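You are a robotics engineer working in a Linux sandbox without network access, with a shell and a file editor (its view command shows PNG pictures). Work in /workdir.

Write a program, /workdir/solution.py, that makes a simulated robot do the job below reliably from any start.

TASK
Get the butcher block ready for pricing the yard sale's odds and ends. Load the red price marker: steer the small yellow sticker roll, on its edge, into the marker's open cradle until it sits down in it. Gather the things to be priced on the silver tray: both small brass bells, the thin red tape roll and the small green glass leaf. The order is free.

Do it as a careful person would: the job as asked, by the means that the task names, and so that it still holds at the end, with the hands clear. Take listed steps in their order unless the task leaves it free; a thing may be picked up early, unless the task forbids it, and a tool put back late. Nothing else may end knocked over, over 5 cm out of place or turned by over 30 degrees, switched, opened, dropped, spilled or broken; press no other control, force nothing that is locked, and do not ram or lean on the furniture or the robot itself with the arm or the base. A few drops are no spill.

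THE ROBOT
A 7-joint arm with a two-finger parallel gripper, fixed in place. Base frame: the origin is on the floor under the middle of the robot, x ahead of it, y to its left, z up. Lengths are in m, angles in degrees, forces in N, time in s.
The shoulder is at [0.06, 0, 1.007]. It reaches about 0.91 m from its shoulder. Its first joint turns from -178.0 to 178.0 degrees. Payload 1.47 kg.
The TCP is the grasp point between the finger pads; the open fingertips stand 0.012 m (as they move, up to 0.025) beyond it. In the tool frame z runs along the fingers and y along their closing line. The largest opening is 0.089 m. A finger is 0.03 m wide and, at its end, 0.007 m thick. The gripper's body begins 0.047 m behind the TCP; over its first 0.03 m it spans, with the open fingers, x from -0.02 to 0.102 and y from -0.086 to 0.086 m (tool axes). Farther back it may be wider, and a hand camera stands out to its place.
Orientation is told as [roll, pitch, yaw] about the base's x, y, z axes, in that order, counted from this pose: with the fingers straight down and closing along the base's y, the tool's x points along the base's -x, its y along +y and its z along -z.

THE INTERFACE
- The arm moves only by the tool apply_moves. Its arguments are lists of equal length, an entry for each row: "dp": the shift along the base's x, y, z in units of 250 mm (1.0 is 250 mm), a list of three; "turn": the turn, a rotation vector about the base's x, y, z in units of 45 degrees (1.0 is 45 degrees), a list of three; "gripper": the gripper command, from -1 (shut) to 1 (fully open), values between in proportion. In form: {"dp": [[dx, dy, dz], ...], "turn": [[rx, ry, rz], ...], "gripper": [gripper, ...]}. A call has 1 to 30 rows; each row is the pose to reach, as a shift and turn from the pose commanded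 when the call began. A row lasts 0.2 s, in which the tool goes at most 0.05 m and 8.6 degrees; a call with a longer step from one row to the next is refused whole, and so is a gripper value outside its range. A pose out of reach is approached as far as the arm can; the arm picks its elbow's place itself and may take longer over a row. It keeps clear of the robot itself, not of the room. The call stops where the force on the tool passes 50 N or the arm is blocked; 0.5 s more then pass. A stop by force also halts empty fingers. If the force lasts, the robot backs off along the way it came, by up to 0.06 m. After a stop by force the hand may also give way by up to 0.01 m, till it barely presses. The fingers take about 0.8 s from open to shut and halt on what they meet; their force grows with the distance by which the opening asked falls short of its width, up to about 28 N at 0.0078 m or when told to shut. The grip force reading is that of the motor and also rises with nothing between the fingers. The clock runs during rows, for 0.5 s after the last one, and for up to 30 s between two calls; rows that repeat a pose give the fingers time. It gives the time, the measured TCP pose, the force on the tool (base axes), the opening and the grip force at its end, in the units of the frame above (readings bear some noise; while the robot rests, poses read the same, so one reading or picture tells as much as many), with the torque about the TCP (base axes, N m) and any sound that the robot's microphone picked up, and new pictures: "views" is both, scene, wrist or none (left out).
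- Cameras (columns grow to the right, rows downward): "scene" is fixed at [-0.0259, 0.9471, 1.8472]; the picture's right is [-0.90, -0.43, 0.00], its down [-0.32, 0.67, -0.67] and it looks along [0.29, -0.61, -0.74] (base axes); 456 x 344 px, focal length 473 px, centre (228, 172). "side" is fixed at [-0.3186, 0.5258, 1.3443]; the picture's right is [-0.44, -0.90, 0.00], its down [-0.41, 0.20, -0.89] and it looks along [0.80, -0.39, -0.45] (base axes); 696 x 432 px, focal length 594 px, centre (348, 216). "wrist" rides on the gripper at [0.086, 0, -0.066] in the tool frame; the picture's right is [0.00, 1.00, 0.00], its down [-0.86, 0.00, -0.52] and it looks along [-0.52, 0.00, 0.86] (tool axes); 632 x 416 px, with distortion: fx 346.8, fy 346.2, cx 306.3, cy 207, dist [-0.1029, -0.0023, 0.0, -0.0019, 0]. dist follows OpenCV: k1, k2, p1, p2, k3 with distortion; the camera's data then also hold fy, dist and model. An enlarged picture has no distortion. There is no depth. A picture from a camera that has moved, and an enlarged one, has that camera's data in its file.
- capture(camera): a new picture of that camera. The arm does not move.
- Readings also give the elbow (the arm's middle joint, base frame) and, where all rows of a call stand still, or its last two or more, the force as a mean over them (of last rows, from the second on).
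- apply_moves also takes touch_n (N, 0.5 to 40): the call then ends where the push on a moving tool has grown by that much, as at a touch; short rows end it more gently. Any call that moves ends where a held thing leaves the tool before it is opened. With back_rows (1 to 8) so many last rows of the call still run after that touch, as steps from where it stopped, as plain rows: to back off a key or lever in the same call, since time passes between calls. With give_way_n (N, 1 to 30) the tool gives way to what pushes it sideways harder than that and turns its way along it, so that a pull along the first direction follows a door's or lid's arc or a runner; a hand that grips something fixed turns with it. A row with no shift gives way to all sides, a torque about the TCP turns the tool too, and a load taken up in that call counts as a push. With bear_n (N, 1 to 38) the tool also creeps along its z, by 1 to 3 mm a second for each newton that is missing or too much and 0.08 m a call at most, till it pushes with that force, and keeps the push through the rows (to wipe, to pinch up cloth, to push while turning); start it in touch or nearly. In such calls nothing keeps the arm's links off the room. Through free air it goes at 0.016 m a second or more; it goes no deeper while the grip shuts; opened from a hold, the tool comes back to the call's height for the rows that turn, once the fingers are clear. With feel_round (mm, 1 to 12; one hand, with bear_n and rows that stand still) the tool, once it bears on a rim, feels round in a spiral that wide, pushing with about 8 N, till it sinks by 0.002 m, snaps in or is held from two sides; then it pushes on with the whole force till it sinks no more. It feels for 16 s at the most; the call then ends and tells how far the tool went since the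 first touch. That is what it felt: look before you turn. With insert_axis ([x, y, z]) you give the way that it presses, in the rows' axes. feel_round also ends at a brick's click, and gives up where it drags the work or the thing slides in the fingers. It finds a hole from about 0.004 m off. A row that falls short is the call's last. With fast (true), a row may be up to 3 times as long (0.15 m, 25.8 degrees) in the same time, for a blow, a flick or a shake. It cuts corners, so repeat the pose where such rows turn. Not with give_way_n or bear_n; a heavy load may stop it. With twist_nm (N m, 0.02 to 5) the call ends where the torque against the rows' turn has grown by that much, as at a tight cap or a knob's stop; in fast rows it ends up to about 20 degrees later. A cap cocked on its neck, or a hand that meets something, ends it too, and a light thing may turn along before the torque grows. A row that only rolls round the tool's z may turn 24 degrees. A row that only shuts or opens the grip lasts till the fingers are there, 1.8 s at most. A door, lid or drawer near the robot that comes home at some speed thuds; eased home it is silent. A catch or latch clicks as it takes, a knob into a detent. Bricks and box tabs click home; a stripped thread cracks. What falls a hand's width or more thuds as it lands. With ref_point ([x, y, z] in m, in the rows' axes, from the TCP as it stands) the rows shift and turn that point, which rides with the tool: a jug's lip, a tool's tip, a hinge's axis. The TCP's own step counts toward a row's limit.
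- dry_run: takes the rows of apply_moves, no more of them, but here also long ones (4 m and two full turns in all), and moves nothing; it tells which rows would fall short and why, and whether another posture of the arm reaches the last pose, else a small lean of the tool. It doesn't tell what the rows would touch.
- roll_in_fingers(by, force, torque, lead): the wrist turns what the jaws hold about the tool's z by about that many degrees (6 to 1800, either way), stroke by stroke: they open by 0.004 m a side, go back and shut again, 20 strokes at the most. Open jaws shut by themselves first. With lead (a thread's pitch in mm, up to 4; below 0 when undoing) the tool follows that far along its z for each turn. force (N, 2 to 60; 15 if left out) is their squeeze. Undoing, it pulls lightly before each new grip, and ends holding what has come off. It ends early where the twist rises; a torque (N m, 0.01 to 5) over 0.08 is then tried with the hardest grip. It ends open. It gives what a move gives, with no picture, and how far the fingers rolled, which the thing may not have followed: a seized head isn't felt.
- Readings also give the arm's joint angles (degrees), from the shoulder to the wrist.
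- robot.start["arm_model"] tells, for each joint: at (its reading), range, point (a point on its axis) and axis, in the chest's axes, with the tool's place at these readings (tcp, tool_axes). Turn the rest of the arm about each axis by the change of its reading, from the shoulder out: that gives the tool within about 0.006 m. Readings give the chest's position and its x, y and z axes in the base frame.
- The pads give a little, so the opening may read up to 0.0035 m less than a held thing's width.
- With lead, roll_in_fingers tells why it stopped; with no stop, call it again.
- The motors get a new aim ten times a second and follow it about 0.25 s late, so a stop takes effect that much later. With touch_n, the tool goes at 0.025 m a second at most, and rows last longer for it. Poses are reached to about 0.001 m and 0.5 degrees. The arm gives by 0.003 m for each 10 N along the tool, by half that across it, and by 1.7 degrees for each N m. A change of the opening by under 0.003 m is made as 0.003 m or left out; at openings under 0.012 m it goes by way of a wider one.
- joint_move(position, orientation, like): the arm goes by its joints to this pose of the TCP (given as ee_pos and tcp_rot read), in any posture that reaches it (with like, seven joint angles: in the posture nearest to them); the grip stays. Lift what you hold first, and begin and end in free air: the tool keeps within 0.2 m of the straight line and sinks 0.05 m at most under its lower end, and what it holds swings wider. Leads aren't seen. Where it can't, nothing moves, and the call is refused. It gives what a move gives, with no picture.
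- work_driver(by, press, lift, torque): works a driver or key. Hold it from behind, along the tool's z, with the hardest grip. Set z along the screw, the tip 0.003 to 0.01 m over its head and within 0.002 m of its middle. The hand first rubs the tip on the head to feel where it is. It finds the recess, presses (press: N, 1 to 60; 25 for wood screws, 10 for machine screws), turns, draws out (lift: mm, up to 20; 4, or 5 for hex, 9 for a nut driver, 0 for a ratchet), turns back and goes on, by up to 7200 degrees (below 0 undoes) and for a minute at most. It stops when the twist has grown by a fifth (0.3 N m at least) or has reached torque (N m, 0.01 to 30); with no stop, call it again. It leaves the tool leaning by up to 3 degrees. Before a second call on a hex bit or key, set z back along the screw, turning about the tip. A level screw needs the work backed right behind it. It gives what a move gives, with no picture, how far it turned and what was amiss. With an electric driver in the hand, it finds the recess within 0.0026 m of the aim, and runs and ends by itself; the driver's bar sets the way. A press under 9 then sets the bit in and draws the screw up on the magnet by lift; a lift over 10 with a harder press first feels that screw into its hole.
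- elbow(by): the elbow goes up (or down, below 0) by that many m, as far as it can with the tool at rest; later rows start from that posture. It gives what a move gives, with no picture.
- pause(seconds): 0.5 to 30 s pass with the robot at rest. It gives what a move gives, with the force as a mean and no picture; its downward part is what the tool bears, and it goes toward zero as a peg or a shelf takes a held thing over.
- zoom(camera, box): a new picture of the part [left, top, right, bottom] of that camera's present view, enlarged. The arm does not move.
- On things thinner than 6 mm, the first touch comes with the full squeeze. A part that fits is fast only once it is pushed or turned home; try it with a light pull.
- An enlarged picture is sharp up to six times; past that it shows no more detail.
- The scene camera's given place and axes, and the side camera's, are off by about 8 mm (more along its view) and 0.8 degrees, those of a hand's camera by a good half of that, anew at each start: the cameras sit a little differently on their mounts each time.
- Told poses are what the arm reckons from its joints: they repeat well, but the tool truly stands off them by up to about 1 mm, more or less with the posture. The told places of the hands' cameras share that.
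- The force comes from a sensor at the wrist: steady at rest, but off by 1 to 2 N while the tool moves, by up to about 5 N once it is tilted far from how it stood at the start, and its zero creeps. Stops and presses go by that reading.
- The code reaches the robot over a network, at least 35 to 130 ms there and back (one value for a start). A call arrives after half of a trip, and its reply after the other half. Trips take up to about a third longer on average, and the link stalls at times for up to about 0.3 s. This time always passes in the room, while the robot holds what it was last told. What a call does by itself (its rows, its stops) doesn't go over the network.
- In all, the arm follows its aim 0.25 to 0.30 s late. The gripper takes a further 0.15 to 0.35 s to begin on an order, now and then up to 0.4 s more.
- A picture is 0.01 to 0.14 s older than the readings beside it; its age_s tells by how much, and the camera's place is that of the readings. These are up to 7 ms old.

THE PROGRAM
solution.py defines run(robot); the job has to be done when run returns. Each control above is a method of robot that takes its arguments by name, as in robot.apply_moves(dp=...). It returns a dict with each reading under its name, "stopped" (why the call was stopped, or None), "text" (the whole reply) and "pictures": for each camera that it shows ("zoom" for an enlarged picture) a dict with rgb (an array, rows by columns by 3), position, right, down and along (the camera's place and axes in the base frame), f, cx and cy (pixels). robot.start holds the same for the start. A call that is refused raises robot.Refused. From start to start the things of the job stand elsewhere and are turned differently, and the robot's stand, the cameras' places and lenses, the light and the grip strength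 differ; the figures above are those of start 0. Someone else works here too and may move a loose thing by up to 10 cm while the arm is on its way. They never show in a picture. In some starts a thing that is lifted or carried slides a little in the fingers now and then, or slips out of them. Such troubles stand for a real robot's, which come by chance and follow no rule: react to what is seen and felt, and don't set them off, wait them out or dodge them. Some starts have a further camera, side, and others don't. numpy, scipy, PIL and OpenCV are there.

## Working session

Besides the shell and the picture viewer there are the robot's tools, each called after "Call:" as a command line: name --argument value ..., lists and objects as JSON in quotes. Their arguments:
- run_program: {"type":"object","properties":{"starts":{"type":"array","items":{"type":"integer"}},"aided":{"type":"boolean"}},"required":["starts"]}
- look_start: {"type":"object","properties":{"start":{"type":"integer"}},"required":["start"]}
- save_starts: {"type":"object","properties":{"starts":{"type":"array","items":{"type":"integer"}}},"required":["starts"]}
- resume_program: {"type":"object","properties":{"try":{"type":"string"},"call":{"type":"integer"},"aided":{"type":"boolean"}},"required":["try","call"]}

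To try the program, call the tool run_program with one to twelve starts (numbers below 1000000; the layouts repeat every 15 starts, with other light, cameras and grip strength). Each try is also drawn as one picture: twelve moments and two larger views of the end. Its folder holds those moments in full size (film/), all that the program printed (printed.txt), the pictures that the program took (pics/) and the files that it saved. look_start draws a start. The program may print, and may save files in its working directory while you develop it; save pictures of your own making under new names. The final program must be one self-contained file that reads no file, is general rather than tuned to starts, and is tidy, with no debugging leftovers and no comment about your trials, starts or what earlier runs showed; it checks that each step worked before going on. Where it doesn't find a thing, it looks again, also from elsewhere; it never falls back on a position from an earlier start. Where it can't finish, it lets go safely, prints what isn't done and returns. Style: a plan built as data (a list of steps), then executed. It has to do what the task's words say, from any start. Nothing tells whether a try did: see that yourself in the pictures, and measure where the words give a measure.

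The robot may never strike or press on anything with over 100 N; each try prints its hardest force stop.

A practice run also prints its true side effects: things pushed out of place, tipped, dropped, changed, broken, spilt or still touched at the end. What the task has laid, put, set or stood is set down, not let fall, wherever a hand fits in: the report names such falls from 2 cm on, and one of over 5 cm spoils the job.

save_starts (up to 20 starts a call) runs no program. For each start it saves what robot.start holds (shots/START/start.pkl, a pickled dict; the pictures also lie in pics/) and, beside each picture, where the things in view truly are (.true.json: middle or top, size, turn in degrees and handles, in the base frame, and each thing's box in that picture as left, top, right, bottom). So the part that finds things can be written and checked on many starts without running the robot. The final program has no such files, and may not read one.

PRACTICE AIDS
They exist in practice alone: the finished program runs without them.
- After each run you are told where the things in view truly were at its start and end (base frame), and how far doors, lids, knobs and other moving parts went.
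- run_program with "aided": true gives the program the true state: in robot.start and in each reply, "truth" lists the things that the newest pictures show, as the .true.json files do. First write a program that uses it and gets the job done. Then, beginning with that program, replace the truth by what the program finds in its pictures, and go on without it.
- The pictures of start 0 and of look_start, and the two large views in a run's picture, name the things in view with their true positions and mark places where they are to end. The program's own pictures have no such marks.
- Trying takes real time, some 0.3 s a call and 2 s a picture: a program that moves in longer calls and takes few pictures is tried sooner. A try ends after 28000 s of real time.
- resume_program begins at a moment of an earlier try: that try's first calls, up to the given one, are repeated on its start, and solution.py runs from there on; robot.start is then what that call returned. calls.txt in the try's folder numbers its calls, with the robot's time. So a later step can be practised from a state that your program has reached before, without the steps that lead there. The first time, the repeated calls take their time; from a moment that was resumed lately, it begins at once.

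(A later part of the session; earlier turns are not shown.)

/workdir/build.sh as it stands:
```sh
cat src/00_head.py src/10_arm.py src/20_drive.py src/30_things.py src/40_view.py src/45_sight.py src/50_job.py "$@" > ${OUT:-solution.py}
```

```bash
cd /workdir && cat src/50_job.py
```

```text
# ---------------------------------------------------------------- the job

Step = namedtuple("Step", "thing host spot")

PLAN = [
    Step("sticker roll", "price marker", (0.0, 0.0)),
    Step("first bell", "tray", (0.07, 0.043)),
    Step("second bell", "tray", (0.02, 0.043)),
    Step("red tape roll", "tray", (-0.049, 0.0)),
    Step("glass leaf", "tray", (0.052, -0.026)),
]
ROUNDS = 3
ATTEMPTS = 6
SWIVELS = np.arange(-80.0, 81, 20)

Load = namedtuple("Load", "name shape pose source back")
Load.__doc__ = "What the hand holds: its pose in the tool frame, the tool pose that took it and the way back from there."


class Job:
    """The skills that the plan's steps are made of."""

    def __init__(self, robot):
        self.robot, self.arm, self.rng = robot, Arm(robot), np.random.default_rng(0)
        self.sight = Sight(robot, self.arm)
        self.things = self.sight.things
        self.level = TABLE + 0.125
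        self.load, self.misses, self.sought_in_vain = None, [], set()

    # ---- moving

    def space(self, close_to=None):
        """The free space on the way or, for the last stretch, close to what stands at a point."""
        if close_to is not None:
            others = [thing for thing in self.things.values() if not thing.stands_at(close_to)]
            return Space(others, TABLE - 0.002, arm_balls(self.arm.opening), feeling=True)
        bulk = ()
        if self.load:
            bulk = [(*placed(self.load.pose, ball[:3]), ball[3]) for ball in self.load.shape.bulk]
        return Space(list(self.things.values()), self.level, arm_balls(self.arm.opening, bulk))

    def moved(self, stopped):
        """Check a move that should have met nothing."""
        self.check_hold()
        if stopped:
            raise Trouble(f"a move was stopped ({stopped})")

    def check_hold(self):
        if self.load and self.arm.squeeze < 8:
            self.arm.grip(0)
        if self.load and self.arm.opening < 0.45 * self.load.shape.grip.width:
            load, self.load = self.load, None
            self.sight.lose(load.name, placed(self.arm.pose, load.pose[:3, 3]))
            raise Trouble(f"the {load.name} is no longer in the fingers")

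    def back_off(self):
        """Glide to where the arm has more room, as long as it stands close to something."""
        ways = np.array([way for way in product((-1, 0, 1), repeat=3) if any(way)])
        ways = 0.04 * ways / np.linalg.norm(ways, axis=1, keepdims=True)
        space = self.space()
        for _ in range(4):
            now = space.gaps(self.arm.joints)[0]
            ends = np.array([shifted(self.arm.aim, way) for way in ways])
            least, joints = space.glide_gaps(np.tile(self.arm.joints, (len(ends), 1)), ends)
            gaps = np.where(least > now, space.gaps(joints), -1)
            if now > 0.035 or gaps.max() < now + 0.005:
                return
            self.moved(self.arm.glide(ends[gaps.argmax()]))

    def hop(self, joints, space):
        """One piece of a way; where the robot refuses it the tool glides, if that is free. Tells whether it moved."""
        try:
            self.moved(self.arm.hop(joints))
        except self.robot.Refused:
            if space.glide_gaps(self.arm.joints, tool_pose(joints)[None])[0][0] < 0.012:
                return False
            self.moved(self.arm.glide(tool_pose(joints)))
        return True

    def travel(self, goal):
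        """Go to these joint angles, planning anew where the arm took another posture; tells whether it got there."""
        space = self.space()
        for _ in range(5):
            way = find_path(space, self.arm.joints, goal, self.rng, self.sight.ground if self.load else None)
            if way is None:
                return False
            pieces = hops(self.arm.joints, way)
            for joints in pieces:
                if not self.hop(joints, space):
                    break
                if joints is pieces[-1]:
                    return True
                strayed = np.diff(link_frames([joints, self.arm.joints])[:, :, :3, 3], axis=0)
                if np.abs(strayed).max() > 0.02 or abs(joints[6] - self.arm.joints[6]) > 60:
                    break
        return False

    def reach(self, goals, costs, backs, close_to=None, tries=5):
        """Go to the best of the goals, shifted by its entry in backs; returns that goal and that shift."""
        if self.space().gaps(self.arm.joints)[0] < 0.006:
            self.back_off()
        for miss in self.misses:
            alike = np.abs(goals[:, :3, 1] @ miss[:3, 1]) > 0.9
            costs = costs + 250 * (alike & (np.linalg.norm((goals - miss)[:, :3, 3], axis=1) < 0.025))
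        index = np.repeat(np.arange(len(goals)), len(SWIVELS))
        joints, reached = postures(goals[index], np.tile(SWIVELS, len(goals)))
        index, joints = index[reached], joints[reached]
        if not len(index):
            raise Trouble("the place is out of reach")

        def price(gaps):
            elbow_low = np.sin(np.radians(joints[:, 1:3])).prod(axis=1) ** 2
            return (costs[index] + 0.4 * effort(self.arm.joints, joints) + 200 * elbow_low
                    + 400 * tightness(gaps) + 1e4 * (gaps < 0.008))

        gaps = self.space(close_to).gaps(joints)
        best = np.argsort(price(gaps))[:80]
        index, joints, gaps = index[best], joints[best], gaps[best]
        hovers = np.array([shifted(goals[i], backs[i]) for i in index])
        passing, joints = self.space(close_to).glide_gaps(joints, hovers)
        gaps = np.min([gaps, passing, self.space().gaps(joints)], axis=0)
        prices = price(gaps)
        for _ in range(tries):
            i = prices.argmin()
            if gaps[i] >= 0.008 and self.travel(joints[i]):
                return goals[index[i]], backs[index[i]]
            prices += 200 * (effort(joints[i], joints) < 30)
        raise Trouble("there is no free way to the place")

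    def lower(self, goal, back, beyond, close_to):
        """Feel the way in against `back`, to `beyond` the goal; returns how far short of it that ended."""
        self.misses.append(goal)
        if self.space(close_to).glide_gaps(self.arm.joints, goal[None])[0][0] < 0.002:
            raise Trouble("the way in is too tight")
        back = back / np.linalg.norm(back)
        for depth, step, push in ((0.04, 0.02, 4), (0.012, 0.01, 3), (-beyond, 0.0012, 2)):
            for _ in range(2):
                stopped = self.arm.glide(shifted(goal, depth * back), step, touch_n=push)
                self.check_hold()
                short = (self.arm.pose - goal)[:3, 3] @ back
                if not stopped or short < 0.004:
                    break
            if stopped:
                break
        return short

    def withdraw(self, back):
        self.moved(self.arm.glide(shifted(self.arm.aim, back), 0.015))

    # ---- looking

    def side(self, points):
        """1 for points to the left of the lamp, as seen from the shoulder, and -1 for those to its right."""
        return np.where(np.cross(self.things["lamp"].place[:3] - SHOULDER, points - SHOULDER)[..., 2] > 0, 1, -1)

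    def look_at(self, point, shun=()):
        """Take a picture of the point, unlike the shunned views; from this side of the lamp if there is no way round."""
        poses, costs = viewpoints(point, self.things.values(), shun)
        across = self.side(poses[:, :3, 3]) != self.side(self.arm.pose[:3, 3])
        for toll in (0, 2000):
            try:
                self.reach(poses, costs + toll * across, np.zeros((len(poses), 3)), tries=2)
                break
            except Trouble as trouble:
                print(f"looking round: {trouble}")
        self.sight.snap(self.load)

    def find_lamp(self):
        """The arm cannot move freely before it knows the lamp; till then it only draws the hand in."""
        pictures = self.robot.start["pictures"]
        for _ in range(3):
            if self.sight.find_lamp(pictures):
                return self.things["lamp"].place[:3]
            self.withdraw(0.03 * heading(bearing(SHOULDER - self.arm.pose[:3, 3])))
            pictures = {camera: self.robot.capture(camera=camera)["pictures"][camera] for camera in pictures}
        raise Trouble("the lamp is not to be seen, so there is no safe way to move")

    def survey(self):
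        """Look over the block from all round the lamp, then at what is still unseen, until everything is found."""
        lamp = self.find_lamp()
        self.back_off()
        side = self.side(self.arm.pose[:3, 3])
        points = [lamp + 0.22 * heading(bearing(SHOULDER - lamp) - side * angle) for angle in (135, 45, -45, -135)]
        for _ in range(9):
            if points:
                self.look_at(points.pop(0) + 0.02 * UP)
            elif len(self.things) < len(SHAPES):
                self.look_at(self.sight.least_seen(self.sight.views, lamp, BLOCK_HALF), self.sight.views)
            else:
                break
            self.sight.find_all()
            if self.things.keys() >= {"carton", "tape stack", "price marker"}:
                self.level = TABLE + 0.045
        self.level = TABLE + 0.015

    def locate(self, name):
        """Look for a thing that has no known place: where it was last, then ever farther from there."""
        lamp = self.things["lamp"].place
        last, first = self.sight.lost.get(name, (lamp, len(self.sight.views)))
        for half in (0, 0, MOVED_HALF, MOVED_HALF, 0.25, 0.6, 0.6, 0.6):
            if name in self.things or name in self.sought_in_vain:
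                break
            views = self.sight.views[first:]
            self.look_at(self.sight.least_seen(views, last, half), views)
            self.sight.find(name, self.sight.views[first:], lamp, BLOCK_HALF)
        if name not in self.things:
            self.sought_in_vain.add(name)
            raise Missing(f"the {name} is nowhere to be seen")

    def close_in(self, name, options):
        """Hover before the best of the options; look, and start over if the named thing has moved."""
        for _ in range(4):
            self.locate(name)
            before = self.things[name]
            goal, back = self.reach(*options(before), before.place[:3])
            self.sight.snap(self.load)
            if self.sight.follow(name):
                now = self.things[name]
                goal, planned = now.pose @ np.linalg.inv(before.pose) @ goal, goal
                if now.shape is before.shape and apart(goal, planned) < 0.012 and abs(now.place[3] - before.place[3]) < 12:
                    return goal, back
        raise Trouble(f"the {name} does not stay where it was seen")

    def inspect(self):
        """Look at each host, and at what should be in it, from two sides."""
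        for host in dict.fromkeys(step.host for step in PLAN):
            names = [host] + [step.thing for step in PLAN if step.host == host and self.done(step)]
            first = len(self.sight.views)
            for _ in range(2):
                if host in self.things and len(names) > 1:
                    self.look_at(self.things[host].place[:3] + 0.1 * (host != "tray") * UP, self.sight.views[first:])
                    for name in names:
                        if name in self.things:
                            self.sight.follow(name)

    # ---- handling

    def ways_in(self, name, thing):
        """Tool poses that take the thing, their costs and the ways back up; fingers do best on the bare block.

        A leaf that has been dropped may lie across the edge of a pane, so the hand then rolls by that step.
        """
        self.arm.grip(thing.shape.grip.opening)
        goals, costs = grasps(thing)
        on_clutter, on_pane = (self.sight.under_tips(name, goals, colour) for colour in ("unlike wood", "pale"))
        costs += 150 * on_clutter.any(axis=1) + 150 * on_pane.any(axis=1)
        if thing.shape is LEAF and name in self.sight.handled:
            tips = tip_depth(self.arm.opening) * UP
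            rolls = [frame(tips, turn((1, 0, 0), 4.0 * first - 4.0 * second)) @ frame(-tips) for first, second in on_pane]
            goals = goals @ np.array(rolls)
        return goals, costs, drawn_in(goals, -0.075 * goals[:, :3, 2])

    def pick(self, name):
        goal, back = self.close_in(name, lambda thing: self.ways_in(name, thing))
        thing = self.things[name]
        grip = thing.shape.grip
        self.sight.handled.add(name)
        short = self.lower(goal, back, grip.beyond, thing.place[:3])
        if short > 0.002 + 0.002 * len(self.misses):
            self.withdraw(0.7 * back)
            raise Trouble(f"the fingers met something {short * 1000:.0f} mm short of their grip on the {name}")
        self.arm.grip(grip.width - 0.012, grip.rise)
        width = self.arm.opening
        if not -0.009 < width - grip.width < 0.007:
            self.arm.grip(grip.opening)
            self.withdraw(back)
            raise Trouble(f"the fingers shut to {width * 1000:.0f} mm on the {name}")
        held = np.linalg.inv(shifted(self.arm.pose, -grip.rise * UP)) @ thing.pose
        self.load = Load(name, thing.shape, held, goal, back)
        del self.things[name]
        self.misses.clear()
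        self.arm.set_fingers(0)
        self.withdraw(self.way_out(thing.place[:3], 0.8 * back))

    def way_out(self, foot, back):
        """The way up from a grip; from the block's rim it also leads inwards, where that is free."""
        lamp = self.things["lamp"].place[:3]
        inwards = lamp + 0.15 * heading(bearing(SHOULDER - lamp)) - foot
        slanted = back[2] * UP + 0.06 * heading(bearing(inwards))
        gap = self.space(foot).glide_gaps(self.arm.joints, shifted(self.arm.aim, slanted)[None])[0][0]
        return slanted if np.linalg.norm(foot - lamp) > 0.28 and gap > 0.02 else back

    def placements(self, step, host):
        """Tool poses that set the load down on its host, their costs and the ways back up."""
        if host.shape is MARKER:
            rests = [(frame((0, 0, SEAT + ROLL_RADIUS), turn(UP, yaw) @ turn((1, 0, 0), lean)) @ frame(-ROLL_RADIUS * UP), 0)
                     for yaw, lean in product((0, 180), range(-60, 61, 5))]
        else:
            rests = self.free_rests(step, host)
        goals = host.pose @ np.array([pose for pose, _ in rests]) @ np.linalg.inv(self.load.pose)
        costs = np.array([cost for _, cost in rests]) + 1.5 * np.degrees(np.arccos(np.clip(-goals[:, 2, 2], -1, 1)))
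        backs = np.tile(0.065 * UP, (len(goals), 1))
        return goals, costs, backs if host.shape is MARKER else drawn_in(goals, backs)

    def free_rests(self, step, tray):
        """Poses on the tray, near the step's spot, that keep clear of its rim and of what lies on it."""
        bulk, rests = np.array(self.load.shape.bulk), []
        for shift in sorted(product(np.arange(-20, 21) * 0.008, np.arange(-14, 15) * 0.008), key=np.linalg.norm):
            poses = np.array([frame(np.r_[np.add(step.spot, shift), TRAY_FLOOR], turn(UP, yaw)) for yaw in ALL_ROUND])
            points = np.array([placed(pose, bulk[:, :3]) for pose in poses])
            free = (np.abs(points[..., :2]) + bulk[:, 3:] < TRAY_ROOM).all(axis=(1, 2))
            for other in self.sight.others(step.host):
                free &= (other.distance(placed(tray.pose, points)) - bulk[:, 3]).min(axis=1) > 0.003
            rests += [(pose @ frame((0, 0, 0), turn(self.load.pose[1, :3], lean)), 6000 * np.linalg.norm(shift) + 20 * abs(lean))
                      for pose in poses[free] for lean in (-5, 0, 5)]
            if len(rests) > 300:
                break
        if not rests:
            raise Trouble("there is no room on the tray")
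        return rests

    def put(self, step):
        """Set the load down on its host. It may touch early, having slid; the more tries agree on that, the earlier."""
        goal, back = self.close_in(step.host, lambda host: self.placements(step, host))
        host = self.things[step.host]
        short = self.lower(goal, back, 0.008, host.place[:3])
        if not -0.0065 < short < 0.01 + 0.005 * len(self.misses):
            self.withdraw((1 - short / 0.07) * back)
            self.sight.lose(step.host, host.place[:3])
            raise Trouble(f"the {step.thing} did not come to rest in its place, but stopped {short * 1000:.0f} mm over it")
        self.let_go(back)

    def stand_up(self):
        """Turn the roll, which was lying flat, about the fingers' closing line and set it down on its edge."""
        load, across = self.load, np.array([0.0, 1.0, 0.0])
        up = np.cross(load.pose[:3, 2], across)
        up *= -np.sign(up[2])
        upright = frame(placed(load.pose, 0.015 * UP) - ROLL_RADIUS * up, np.transpose([np.cross(across, up), across, up]))
        spot = placed(load.source, load.pose[:3, 3])
        yaws, tilts = np.transpose(list(product(ALL_ROUND, range(-15, 16, 5))))
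        rests = np.array([frame(spot, turn(UP, yaw) @ turn(across, tilt)) for yaw, tilt in zip(yaws, tilts)])
        goal, back = self.reach(rests @ np.linalg.inv(upright), 2 * tilts ** 2, np.tile(0.065 * UP, (len(rests), 1)), spot)
        short = self.lower(goal, back, 0.008, spot)
        if short > 0.015:
            self.withdraw((1 - short / 0.07) * back)
            raise Trouble(f"the {load.name} met something {short * 1000:.0f} mm over the block")
        self.load = load._replace(shape=ROLL, pose=upright)
        self.let_go(back)

    def put_back(self):
        """Set the load down where it was taken from or, with no way there, on whatever is right below."""
        goal, back = self.load.source, self.load.back
        try:
            self.reach(goal[None], np.zeros(1), back[None], placed(goal, self.load.pose[:3, 3]))
        except Trouble:
            self.check_hold()
            goal, back = shifted(self.arm.aim, (TABLE - self.arm.aim[2, 3]) * UP), 0.06 * UP
        if self.load:
            self.arm.glide(shifted(goal, -0.1 * back), 0.003, touch_n=3)
            self.let_go(back)

    def let_go(self, back):
        """Open the fingers on the load, draw back and see where it stands."""
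        load, self.load = self.load, None
        pose, middle = self.arm.pose @ load.pose, np.mean(load.shape.bulk, axis=0)[:3]
        foot = placed(pose, middle) - placed(frame((0, 0, 0), turn(UP, bearing(pose[:2, 0]))), middle)
        foot[2] = TABLE + min(load.shape.look.levels, key=lambda level: abs(TABLE + level + 0.01 - foot[2]))
        self.sight.note(load.name, Thing(load.shape, (*foot, bearing(pose[:2, 0]) if load.shape.period else 0)))
        self.misses.clear()
        self.arm.grip(self.arm.opening + 0.015)
        self.withdraw(back)
        self.sight.snap(None)
        self.sight.follow(load.name)

    # ---- the plan

    def done(self, step):
        """Whether the step's thing has been seen in its place."""
        if not ({step.thing, step.host} <= self.things.keys() and self.sight.support[step.thing]):
            return False
        thing, host = self.things[step.thing], self.things[step.host]
        x, y, z = host.local(thing.place[:3])
        if host.shape is MARKER:
            askew = abs(wrap(thing.place[3] - host.place[3], 180))
            return thing.shape is ROLL and abs(x) < 0.006 and abs(y) < 0.011 and abs(z - SEAT) < 0.009 and askew < 15
        points = host.local(placed(thing.pose, np.array(thing.shape.bulk)[:, :3]))
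        return z < 0.016 and (np.abs(points[:, :2]) < TRAY_ROOM).all()

    def attempt(self, step):
        """Go on with the step from where it stands; tells whether there is nothing more to try."""
        if not self.load:
            self.locate(step.host)
            self.locate(step.thing)
            if self.done(step):
                return True
            self.pick(step.thing)
        if self.load.shape is FLAT_ROLL:
            self.stand_up()
        else:
            self.put(step)
        return False

    def carry_out(self, step):
        """Try the step until it is seen to be done; the hand is empty afterwards."""
        self.misses.clear()
        for _ in range(ATTEMPTS):
            try:
                if self.attempt(step):
                    break
            except Trouble as trouble:
                print(f"{step.thing}: {trouble}")
                if isinstance(trouble, Missing):
                    break
        try:
            if self.load:
                self.put_back()
        except Trouble as trouble:
            print(f"{step.thing}: {trouble}")


def drawn_in(goals, backs):
    """The ways back from the goals, slanted towards the shoulder for those at the edge of the reach."""
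    out = (goals[:, :3, 3] + backs - 0.25 * goals[:, :3, 2] - SHOULDER) * (1, 1, 0)
    reach = np.linalg.norm(out, axis=1, keepdims=True)
    return backs - np.clip(reach - 0.68, 0, 0.02) * out / reach


def viewpoints(point, things, shun):
    """Tool poses that look at the point, and their costs: least for clear, steep and wide views from new sides."""
    yaws, leans, spans = np.transpose(list(product(ALL_ROUND, (-40, -25, -10, 5, 20), (0.28, 0.35, 0.42))))
    hands = np.array([hand_pose((0, 0, 0), yaw, lean) for yaw, lean in zip(yaws, leans)])
    backs = -hands[:, :3, :3] @ LINE_OF_SIGHT
    eyes = point + spans[:, None] * backs
    hands[:, :3, 3] = eyes - hands[:, :3, :3] @ EYE
    costs = 400 * blocked(point, eyes, things) + 250 * (1 - backs[:, 2]) + 300 * (spans.max() - spans)
    for view in shun:
        line = view.camera[:3, 3] - point
        costs += 300 * (backs @ line > 0.9 * np.linalg.norm(line))
    return hands, costs


def run(robot):
    job = Job(robot)
    try:
        job.survey()
        for _ in range(ROUNDS):
            for step in PLAN:
                job.carry_out(step)
            job.inspect()
            if all(job.done(step) for step in PLAN):
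                break
        job.back_off()
    except Trouble as trouble:
        print(f"giving up: {trouble}")
    left = [step for step in PLAN if not job.done(step)]
    for step in left:
        print(f"not done: the {step.thing} has not been seen to rest in the {step.host}")
    if not left:
        print("done: the marker is loaded and the things to be priced are on the tray")
```

```bash
cd /workdir && cat dev_common.py dev4.py dev5.py mont2.py; ls runs; cat allfake.sh
```

```text
import pickle,time,os
np.set_printoptions(precision=4,suppress=True,linewidth=200)
class Spy:
    def __init__(s,robot):
        s._r=robot; s.start=robot.start; s.Refused=robot.Refused; s.log=[('start',{},robot.start)]; s.t=time.time(); s.notes=[]
    def __getattr__(s,n):
        f=getattr(s._r,n)
        def g(**k):
            try: r=f(**k)
            except s.Refused as e:
                print('   REFUSED',n,e,k); s.log.append(('refused',k,{})); raise
            s.log.append((n,k,r))
            if 'ee_pos' in r:
                x=''
                if n=='joint_move': x='dev %.1f'%np.linalg.norm(np.array(r['joint angles'])-k['like'])
                if r['stopped'] and 'force on the tool changed' not in r['stopped']: print('#%d'%(len(s.log)-1),r['stopped'])
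                extra=[l for l in r['text'].split('\n') if l.split(':')[0] not in ('t','ee_pos','tcp_rot','force','ft_torque','opening','grasp_force','joint angles','elbow','chest position','chest axes','truth') and not l.startswith('joints allow')]
                s.out('   #%d %s t%.1f'%(len(s.log)-1,n[:5],r['t']),r['ee_pos'],r['tcp_rot'],'F',r['force'],'w',r['opening'],r['grasp_force'],[round(a) for a in r['joint angles']],x,r['stopped'] or '',' | '.join(extra)[:200])
            return r
        return g
    def out(s,*a):
        with open('spy.txt','a') as f: print(*a,file=f)
    def save(s):
        pickle.dump(s.log,open('log.pkl','wb')); pickle.dump(s.notes,open('notes.pkl','wb')); s.out('real time %.0f'%(time.time()-s.t))
_run=run; _print=print; SPY=[]
def print(*a,**k):
    if not k and SPY: _print('#%d'%(len(SPY[0].log)-1),*a); SPY[0].out('PRINT',*a)
    else: _print(*a,**k)
def trace(cls,name,after):
    f=getattr(cls,name)
    def g(self,*a,**k):
        r=f(self,*a,**k); after(self,r,*a,**k); return r
    setattr(cls,name,g)
def _noted(s,r,name,thing,views=()):
    views=list(views); SPY[0].notes.append((len(SPY[0].log)-1,name,thing.place,s.correction))
    SPY[0].out('NOTE',name,thing.place.round(4),' '.join('%.2f/%.2f'%v.rating(thing) for v in views))
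trace(Sight,'note',_noted)
trace(Sight,'lose',lambda s,r,name,p: print('LOST',name,p))
trace(Job,'lower',lambda s,r,*a: SPY[0].out('SHORT %.1f'%(1000*r),s.load and s.load.name))
def run(robot):
    spy=Spy(robot); SPY[:]=[spy]
    try: _run(spy)
    finally: spy.save()


_drng=np.random.default_rng(int.from_bytes(os.urandom(4),'little')); DROPS={}
def _drop(job):
    print('TEST DROP',job.load.name,'at',placed(job.arm.pose,job.load.pose[:3,3]))
    job.arm.grip(job.arm.opening+0.012); job.arm.grip(0); job.moved(None)
_withdraw=Job.withdraw; _hop=Job.hop
def withdraw(s,back):
    if s.load and s.load.name not in DROPS:
        DROPS[s.load.name]=int(_drng.choice([0,0,0,1,2,3,4,5,99,99]))
        if DROPS[s.load.name]==0:
            _withdraw(s,0.6*back); _drop(s)
    _withdraw(s,back)
def hop(s,joints,space):
    r=_hop(s,joints,space)
    if s.load:
        DROPS[s.load.name]-=1
        if DROPS[s.load.name]==0: _drop(s)
    return r
Job.withdraw=withdraw; Job.hop=hop


_run5=_run
def _run(spy):
    if not spy.start.get('pictures') or 'scene' not in spy.start['pictures']:
        pics={}
        for c in ('scene','side','wrist'):
            try: pics.update(spy.capture(camera=c)['pictures'])
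            except spy.Refused: pass
        spy.start=dict(spy.start,pictures=pics)
    _run5(spy)
import sys,cv2,pickle,numpy as np
L=pickle.load(open(f'runs/{sys.argv[1]}/log.pkl','rb')); cols=int(sys.argv[2]); W=int(sys.argv[3]); H=W*416//632
have=[i for i,(n,k,r) in enumerate(L) if 'wrist' in (r.get('pictures') or {})]
if len(sys.argv)==4: print(have); sys.exit()
ims=[]
for n in sys.argv[4:]:
    im=cv2.resize(list(L[int(n)][2]['pictures'].values())[-1][ 'rgb'][...,::-1] if int(n) not in have else L[int(n)][2]['pictures']['wrist']['rgb'][...,::-1],(W,H),interpolation=cv2.INTER_AREA).copy(); cv2.putText(im,n,(4,18),0,0.6,(0,255,255),2); ims.append(im)
while len(ims)%cols: ims.append(np.zeros_like(ims[0]))
cv2.imwrite('v/a.png',np.vstack([np.hstack(ims[j:j+cols]) for j in range(0,len(ims),cols)]))
002_start0
003_start0
004_start0
005_start0
006_start0
007_start0
008_start0
009_start17
009_start18
009_start24
009_start29
010_start30
010_start31
010_start34
010_start35
010_start36
010_start37
010_start38
010_start40
010_start41
010_start42
010_start43
010_start51
011_start60
011_start62
011_start66
011_start69
012_start76
012_start78
012_start79
012_start80
012_start81
012_start82
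012_start83
012_start85
012_start86
012_start87
012_start88
012_start89
013_start76
014_start76
015_start76
016_start76
017_start76
018_start76
019_start85
(OMP_NUM_THREADS=1 python3 fake.py 0 1 2 3 4 5 6 7 > v/f1.txt 2>&1 &  OMP_NUM_THREADS=1 python3 fake.py 8 9 10 11 12 13 14 > v/f2.txt 2>&1; wait); cat v/f1.txt v/f2.txt | grep -v "^STEP\|^found\|^DONE" | sed 's/ *grasp.* \(.*\) yaw \(.*\) lean \([0-9]*\).*/\1 \2\/\3;/; s/  */ /g' | awk '{printf "%s ", $0} /robot time/{print ""}' | cut -c1-520
```

```bash
cd /workdir && sh build.sh dev_common.py dev5.py && python3 -c "import solution"
```

```text
(no output)
```

Call:
resume_program --try "012_start85" --call 142

```text
start 85: the program ran to its end; ended at 483 s after 70 calls; force stops 0; side effects: none; picture: runs/020_start85/film.png
truly, at the start (base frame, m): price sticker roll middle [0.39, 0.21, 0.833], turned 0.0 degrees; price marker cradle top [0.28, 0.179, 0.854], turned 0.0 degrees; electrical tape roll middle [0.347, -0.049, 0.895], turned 0.0 degrees; silver tray middle [0.397, 0.384, 0.811], turned -7.0 degrees; small brass bell middle [0.588, 0.415, 0.819], turned -156.0 degrees; small brass bell middle [0.65, 0.065, 0.819], turned 14.0 degrees; leaf suncatcher middle [0.725, -0.115, 0.812], turned 30.0 degrees; wavy table lamp middle [0.528, 0.126, 1.14], turned 0.0 degrees; price marker plunger middle [0.28, 0.11, 0.901], slid to -0.0 (shut 0.0, open 0.014); price marker middle [0.28, 0.122, 0.842], turned 0.0 degrees; price dial middle [0.22, 0.13, 0.847], turned to 0.0 degrees (shut 0.0, open 140.0); packing tape roll middle [0.345, -0.044, 0.865], turned 40.0 degrees; masking tape roll middle [0.343, -0.046, 0.823], turned 0.0 degrees; hanging rod middle [0.55, 0.028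, 0.809], turned 3.0 degrees
truly, at the end (base frame, m): price sticker roll middle [0.283, 0.182, 0.883], turned 0.0 degrees; price marker cradle top [0.28, 0.179, 0.854], turned 0.0 degrees; electrical tape roll middle [0.447, 0.376, 0.816], turned -80.0 degrees; silver tray middle [0.397, 0.384, 0.811], turned -7.0 degrees; small brass bell middle [0.331, 0.347, 0.824], turned 33.0 degrees; small brass bell middle [0.375, 0.352, 0.824], turned -79.0 degrees; leaf suncatcher middle [0.348, 0.419, 0.812], turned -20.0 degrees; price marker plunger middle [0.28, 0.11, 0.901], slid to -0.0 (shut 0.0, open 0.014); price dial middle [0.22, 0.13, 0.847], turned to 0.0 degrees (shut 0.0, open 140.0); price marker middle [0.28, 0.122, 0.842], turned 0.0 degrees; wavy table lamp middle [0.528, 0.126, 1.14], turned 0.0 degrees
truly, parts that move: price marker plunger slides from 0 (shut) to 14 (open) mm: -0 at the start, -0 to -0 on the way, -0 at the end; price dial turns from 0 (shut) to 140 (open) degrees: 0 at the start, 0 to 0 on the way, 0 at the end
#36 glass leaf: the fingers shut to 40 mm on the glass leaf
#70 done: the marker is loaded and the things to be priced are on the tray
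```

```bash
cd /workdir && grep -h "PRINT" runs/01[012]_*/spy.txt | grep -v done: | sort | uniq -c | sort -rn | head -40; sh build.sh dev_common.py dev4.py && python3 -c "import solution"
```

```text
      3 PRINT glass leaf: the glass leaf is nowhere to be seen
      3 PRINT glass leaf: the fingers shut to 0 mm on the glass leaf
      1 PRINT glass leaf: the glass leaf is no longer in the fingers
      1 PRINT glass leaf: a move was stopped (stopped in row 4: the held thing left the tool; the commanded pose is now the measured one)
      1 PRINT LOST tray [0.3622 0.4092 0.805 ]
      1 PRINT LOST glass leaf [ 0.7533 -0.1391  0.81  ]
      1 PRINT LOST glass leaf [ 0.6452 -0.1201  0.8667]
      1 PRINT #151 stopped in row 2: the force on the tool passed its limit at 50 N (the readings are from after the stop); the commanded pose is now the measured one
      1 PRINT #138 stopped in row 4: the held thing left the tool; the commanded pose is now the measured one
      1 PRINT    REFUSED joint_move it found no way there; nothing moved {'position': [0.22289495804282797, -0.085631344377607, 1.2640312723454963], 'orientation': [-1.1726957742054027, 37.132204481862246, 155.8757543298613], 'like': [29.9349716956158, -73.3862116279162, -3.8246572517770465, 122.45936877283307, -32.123463965338736, 102.35307042566515, 36.623259768404964]}
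```

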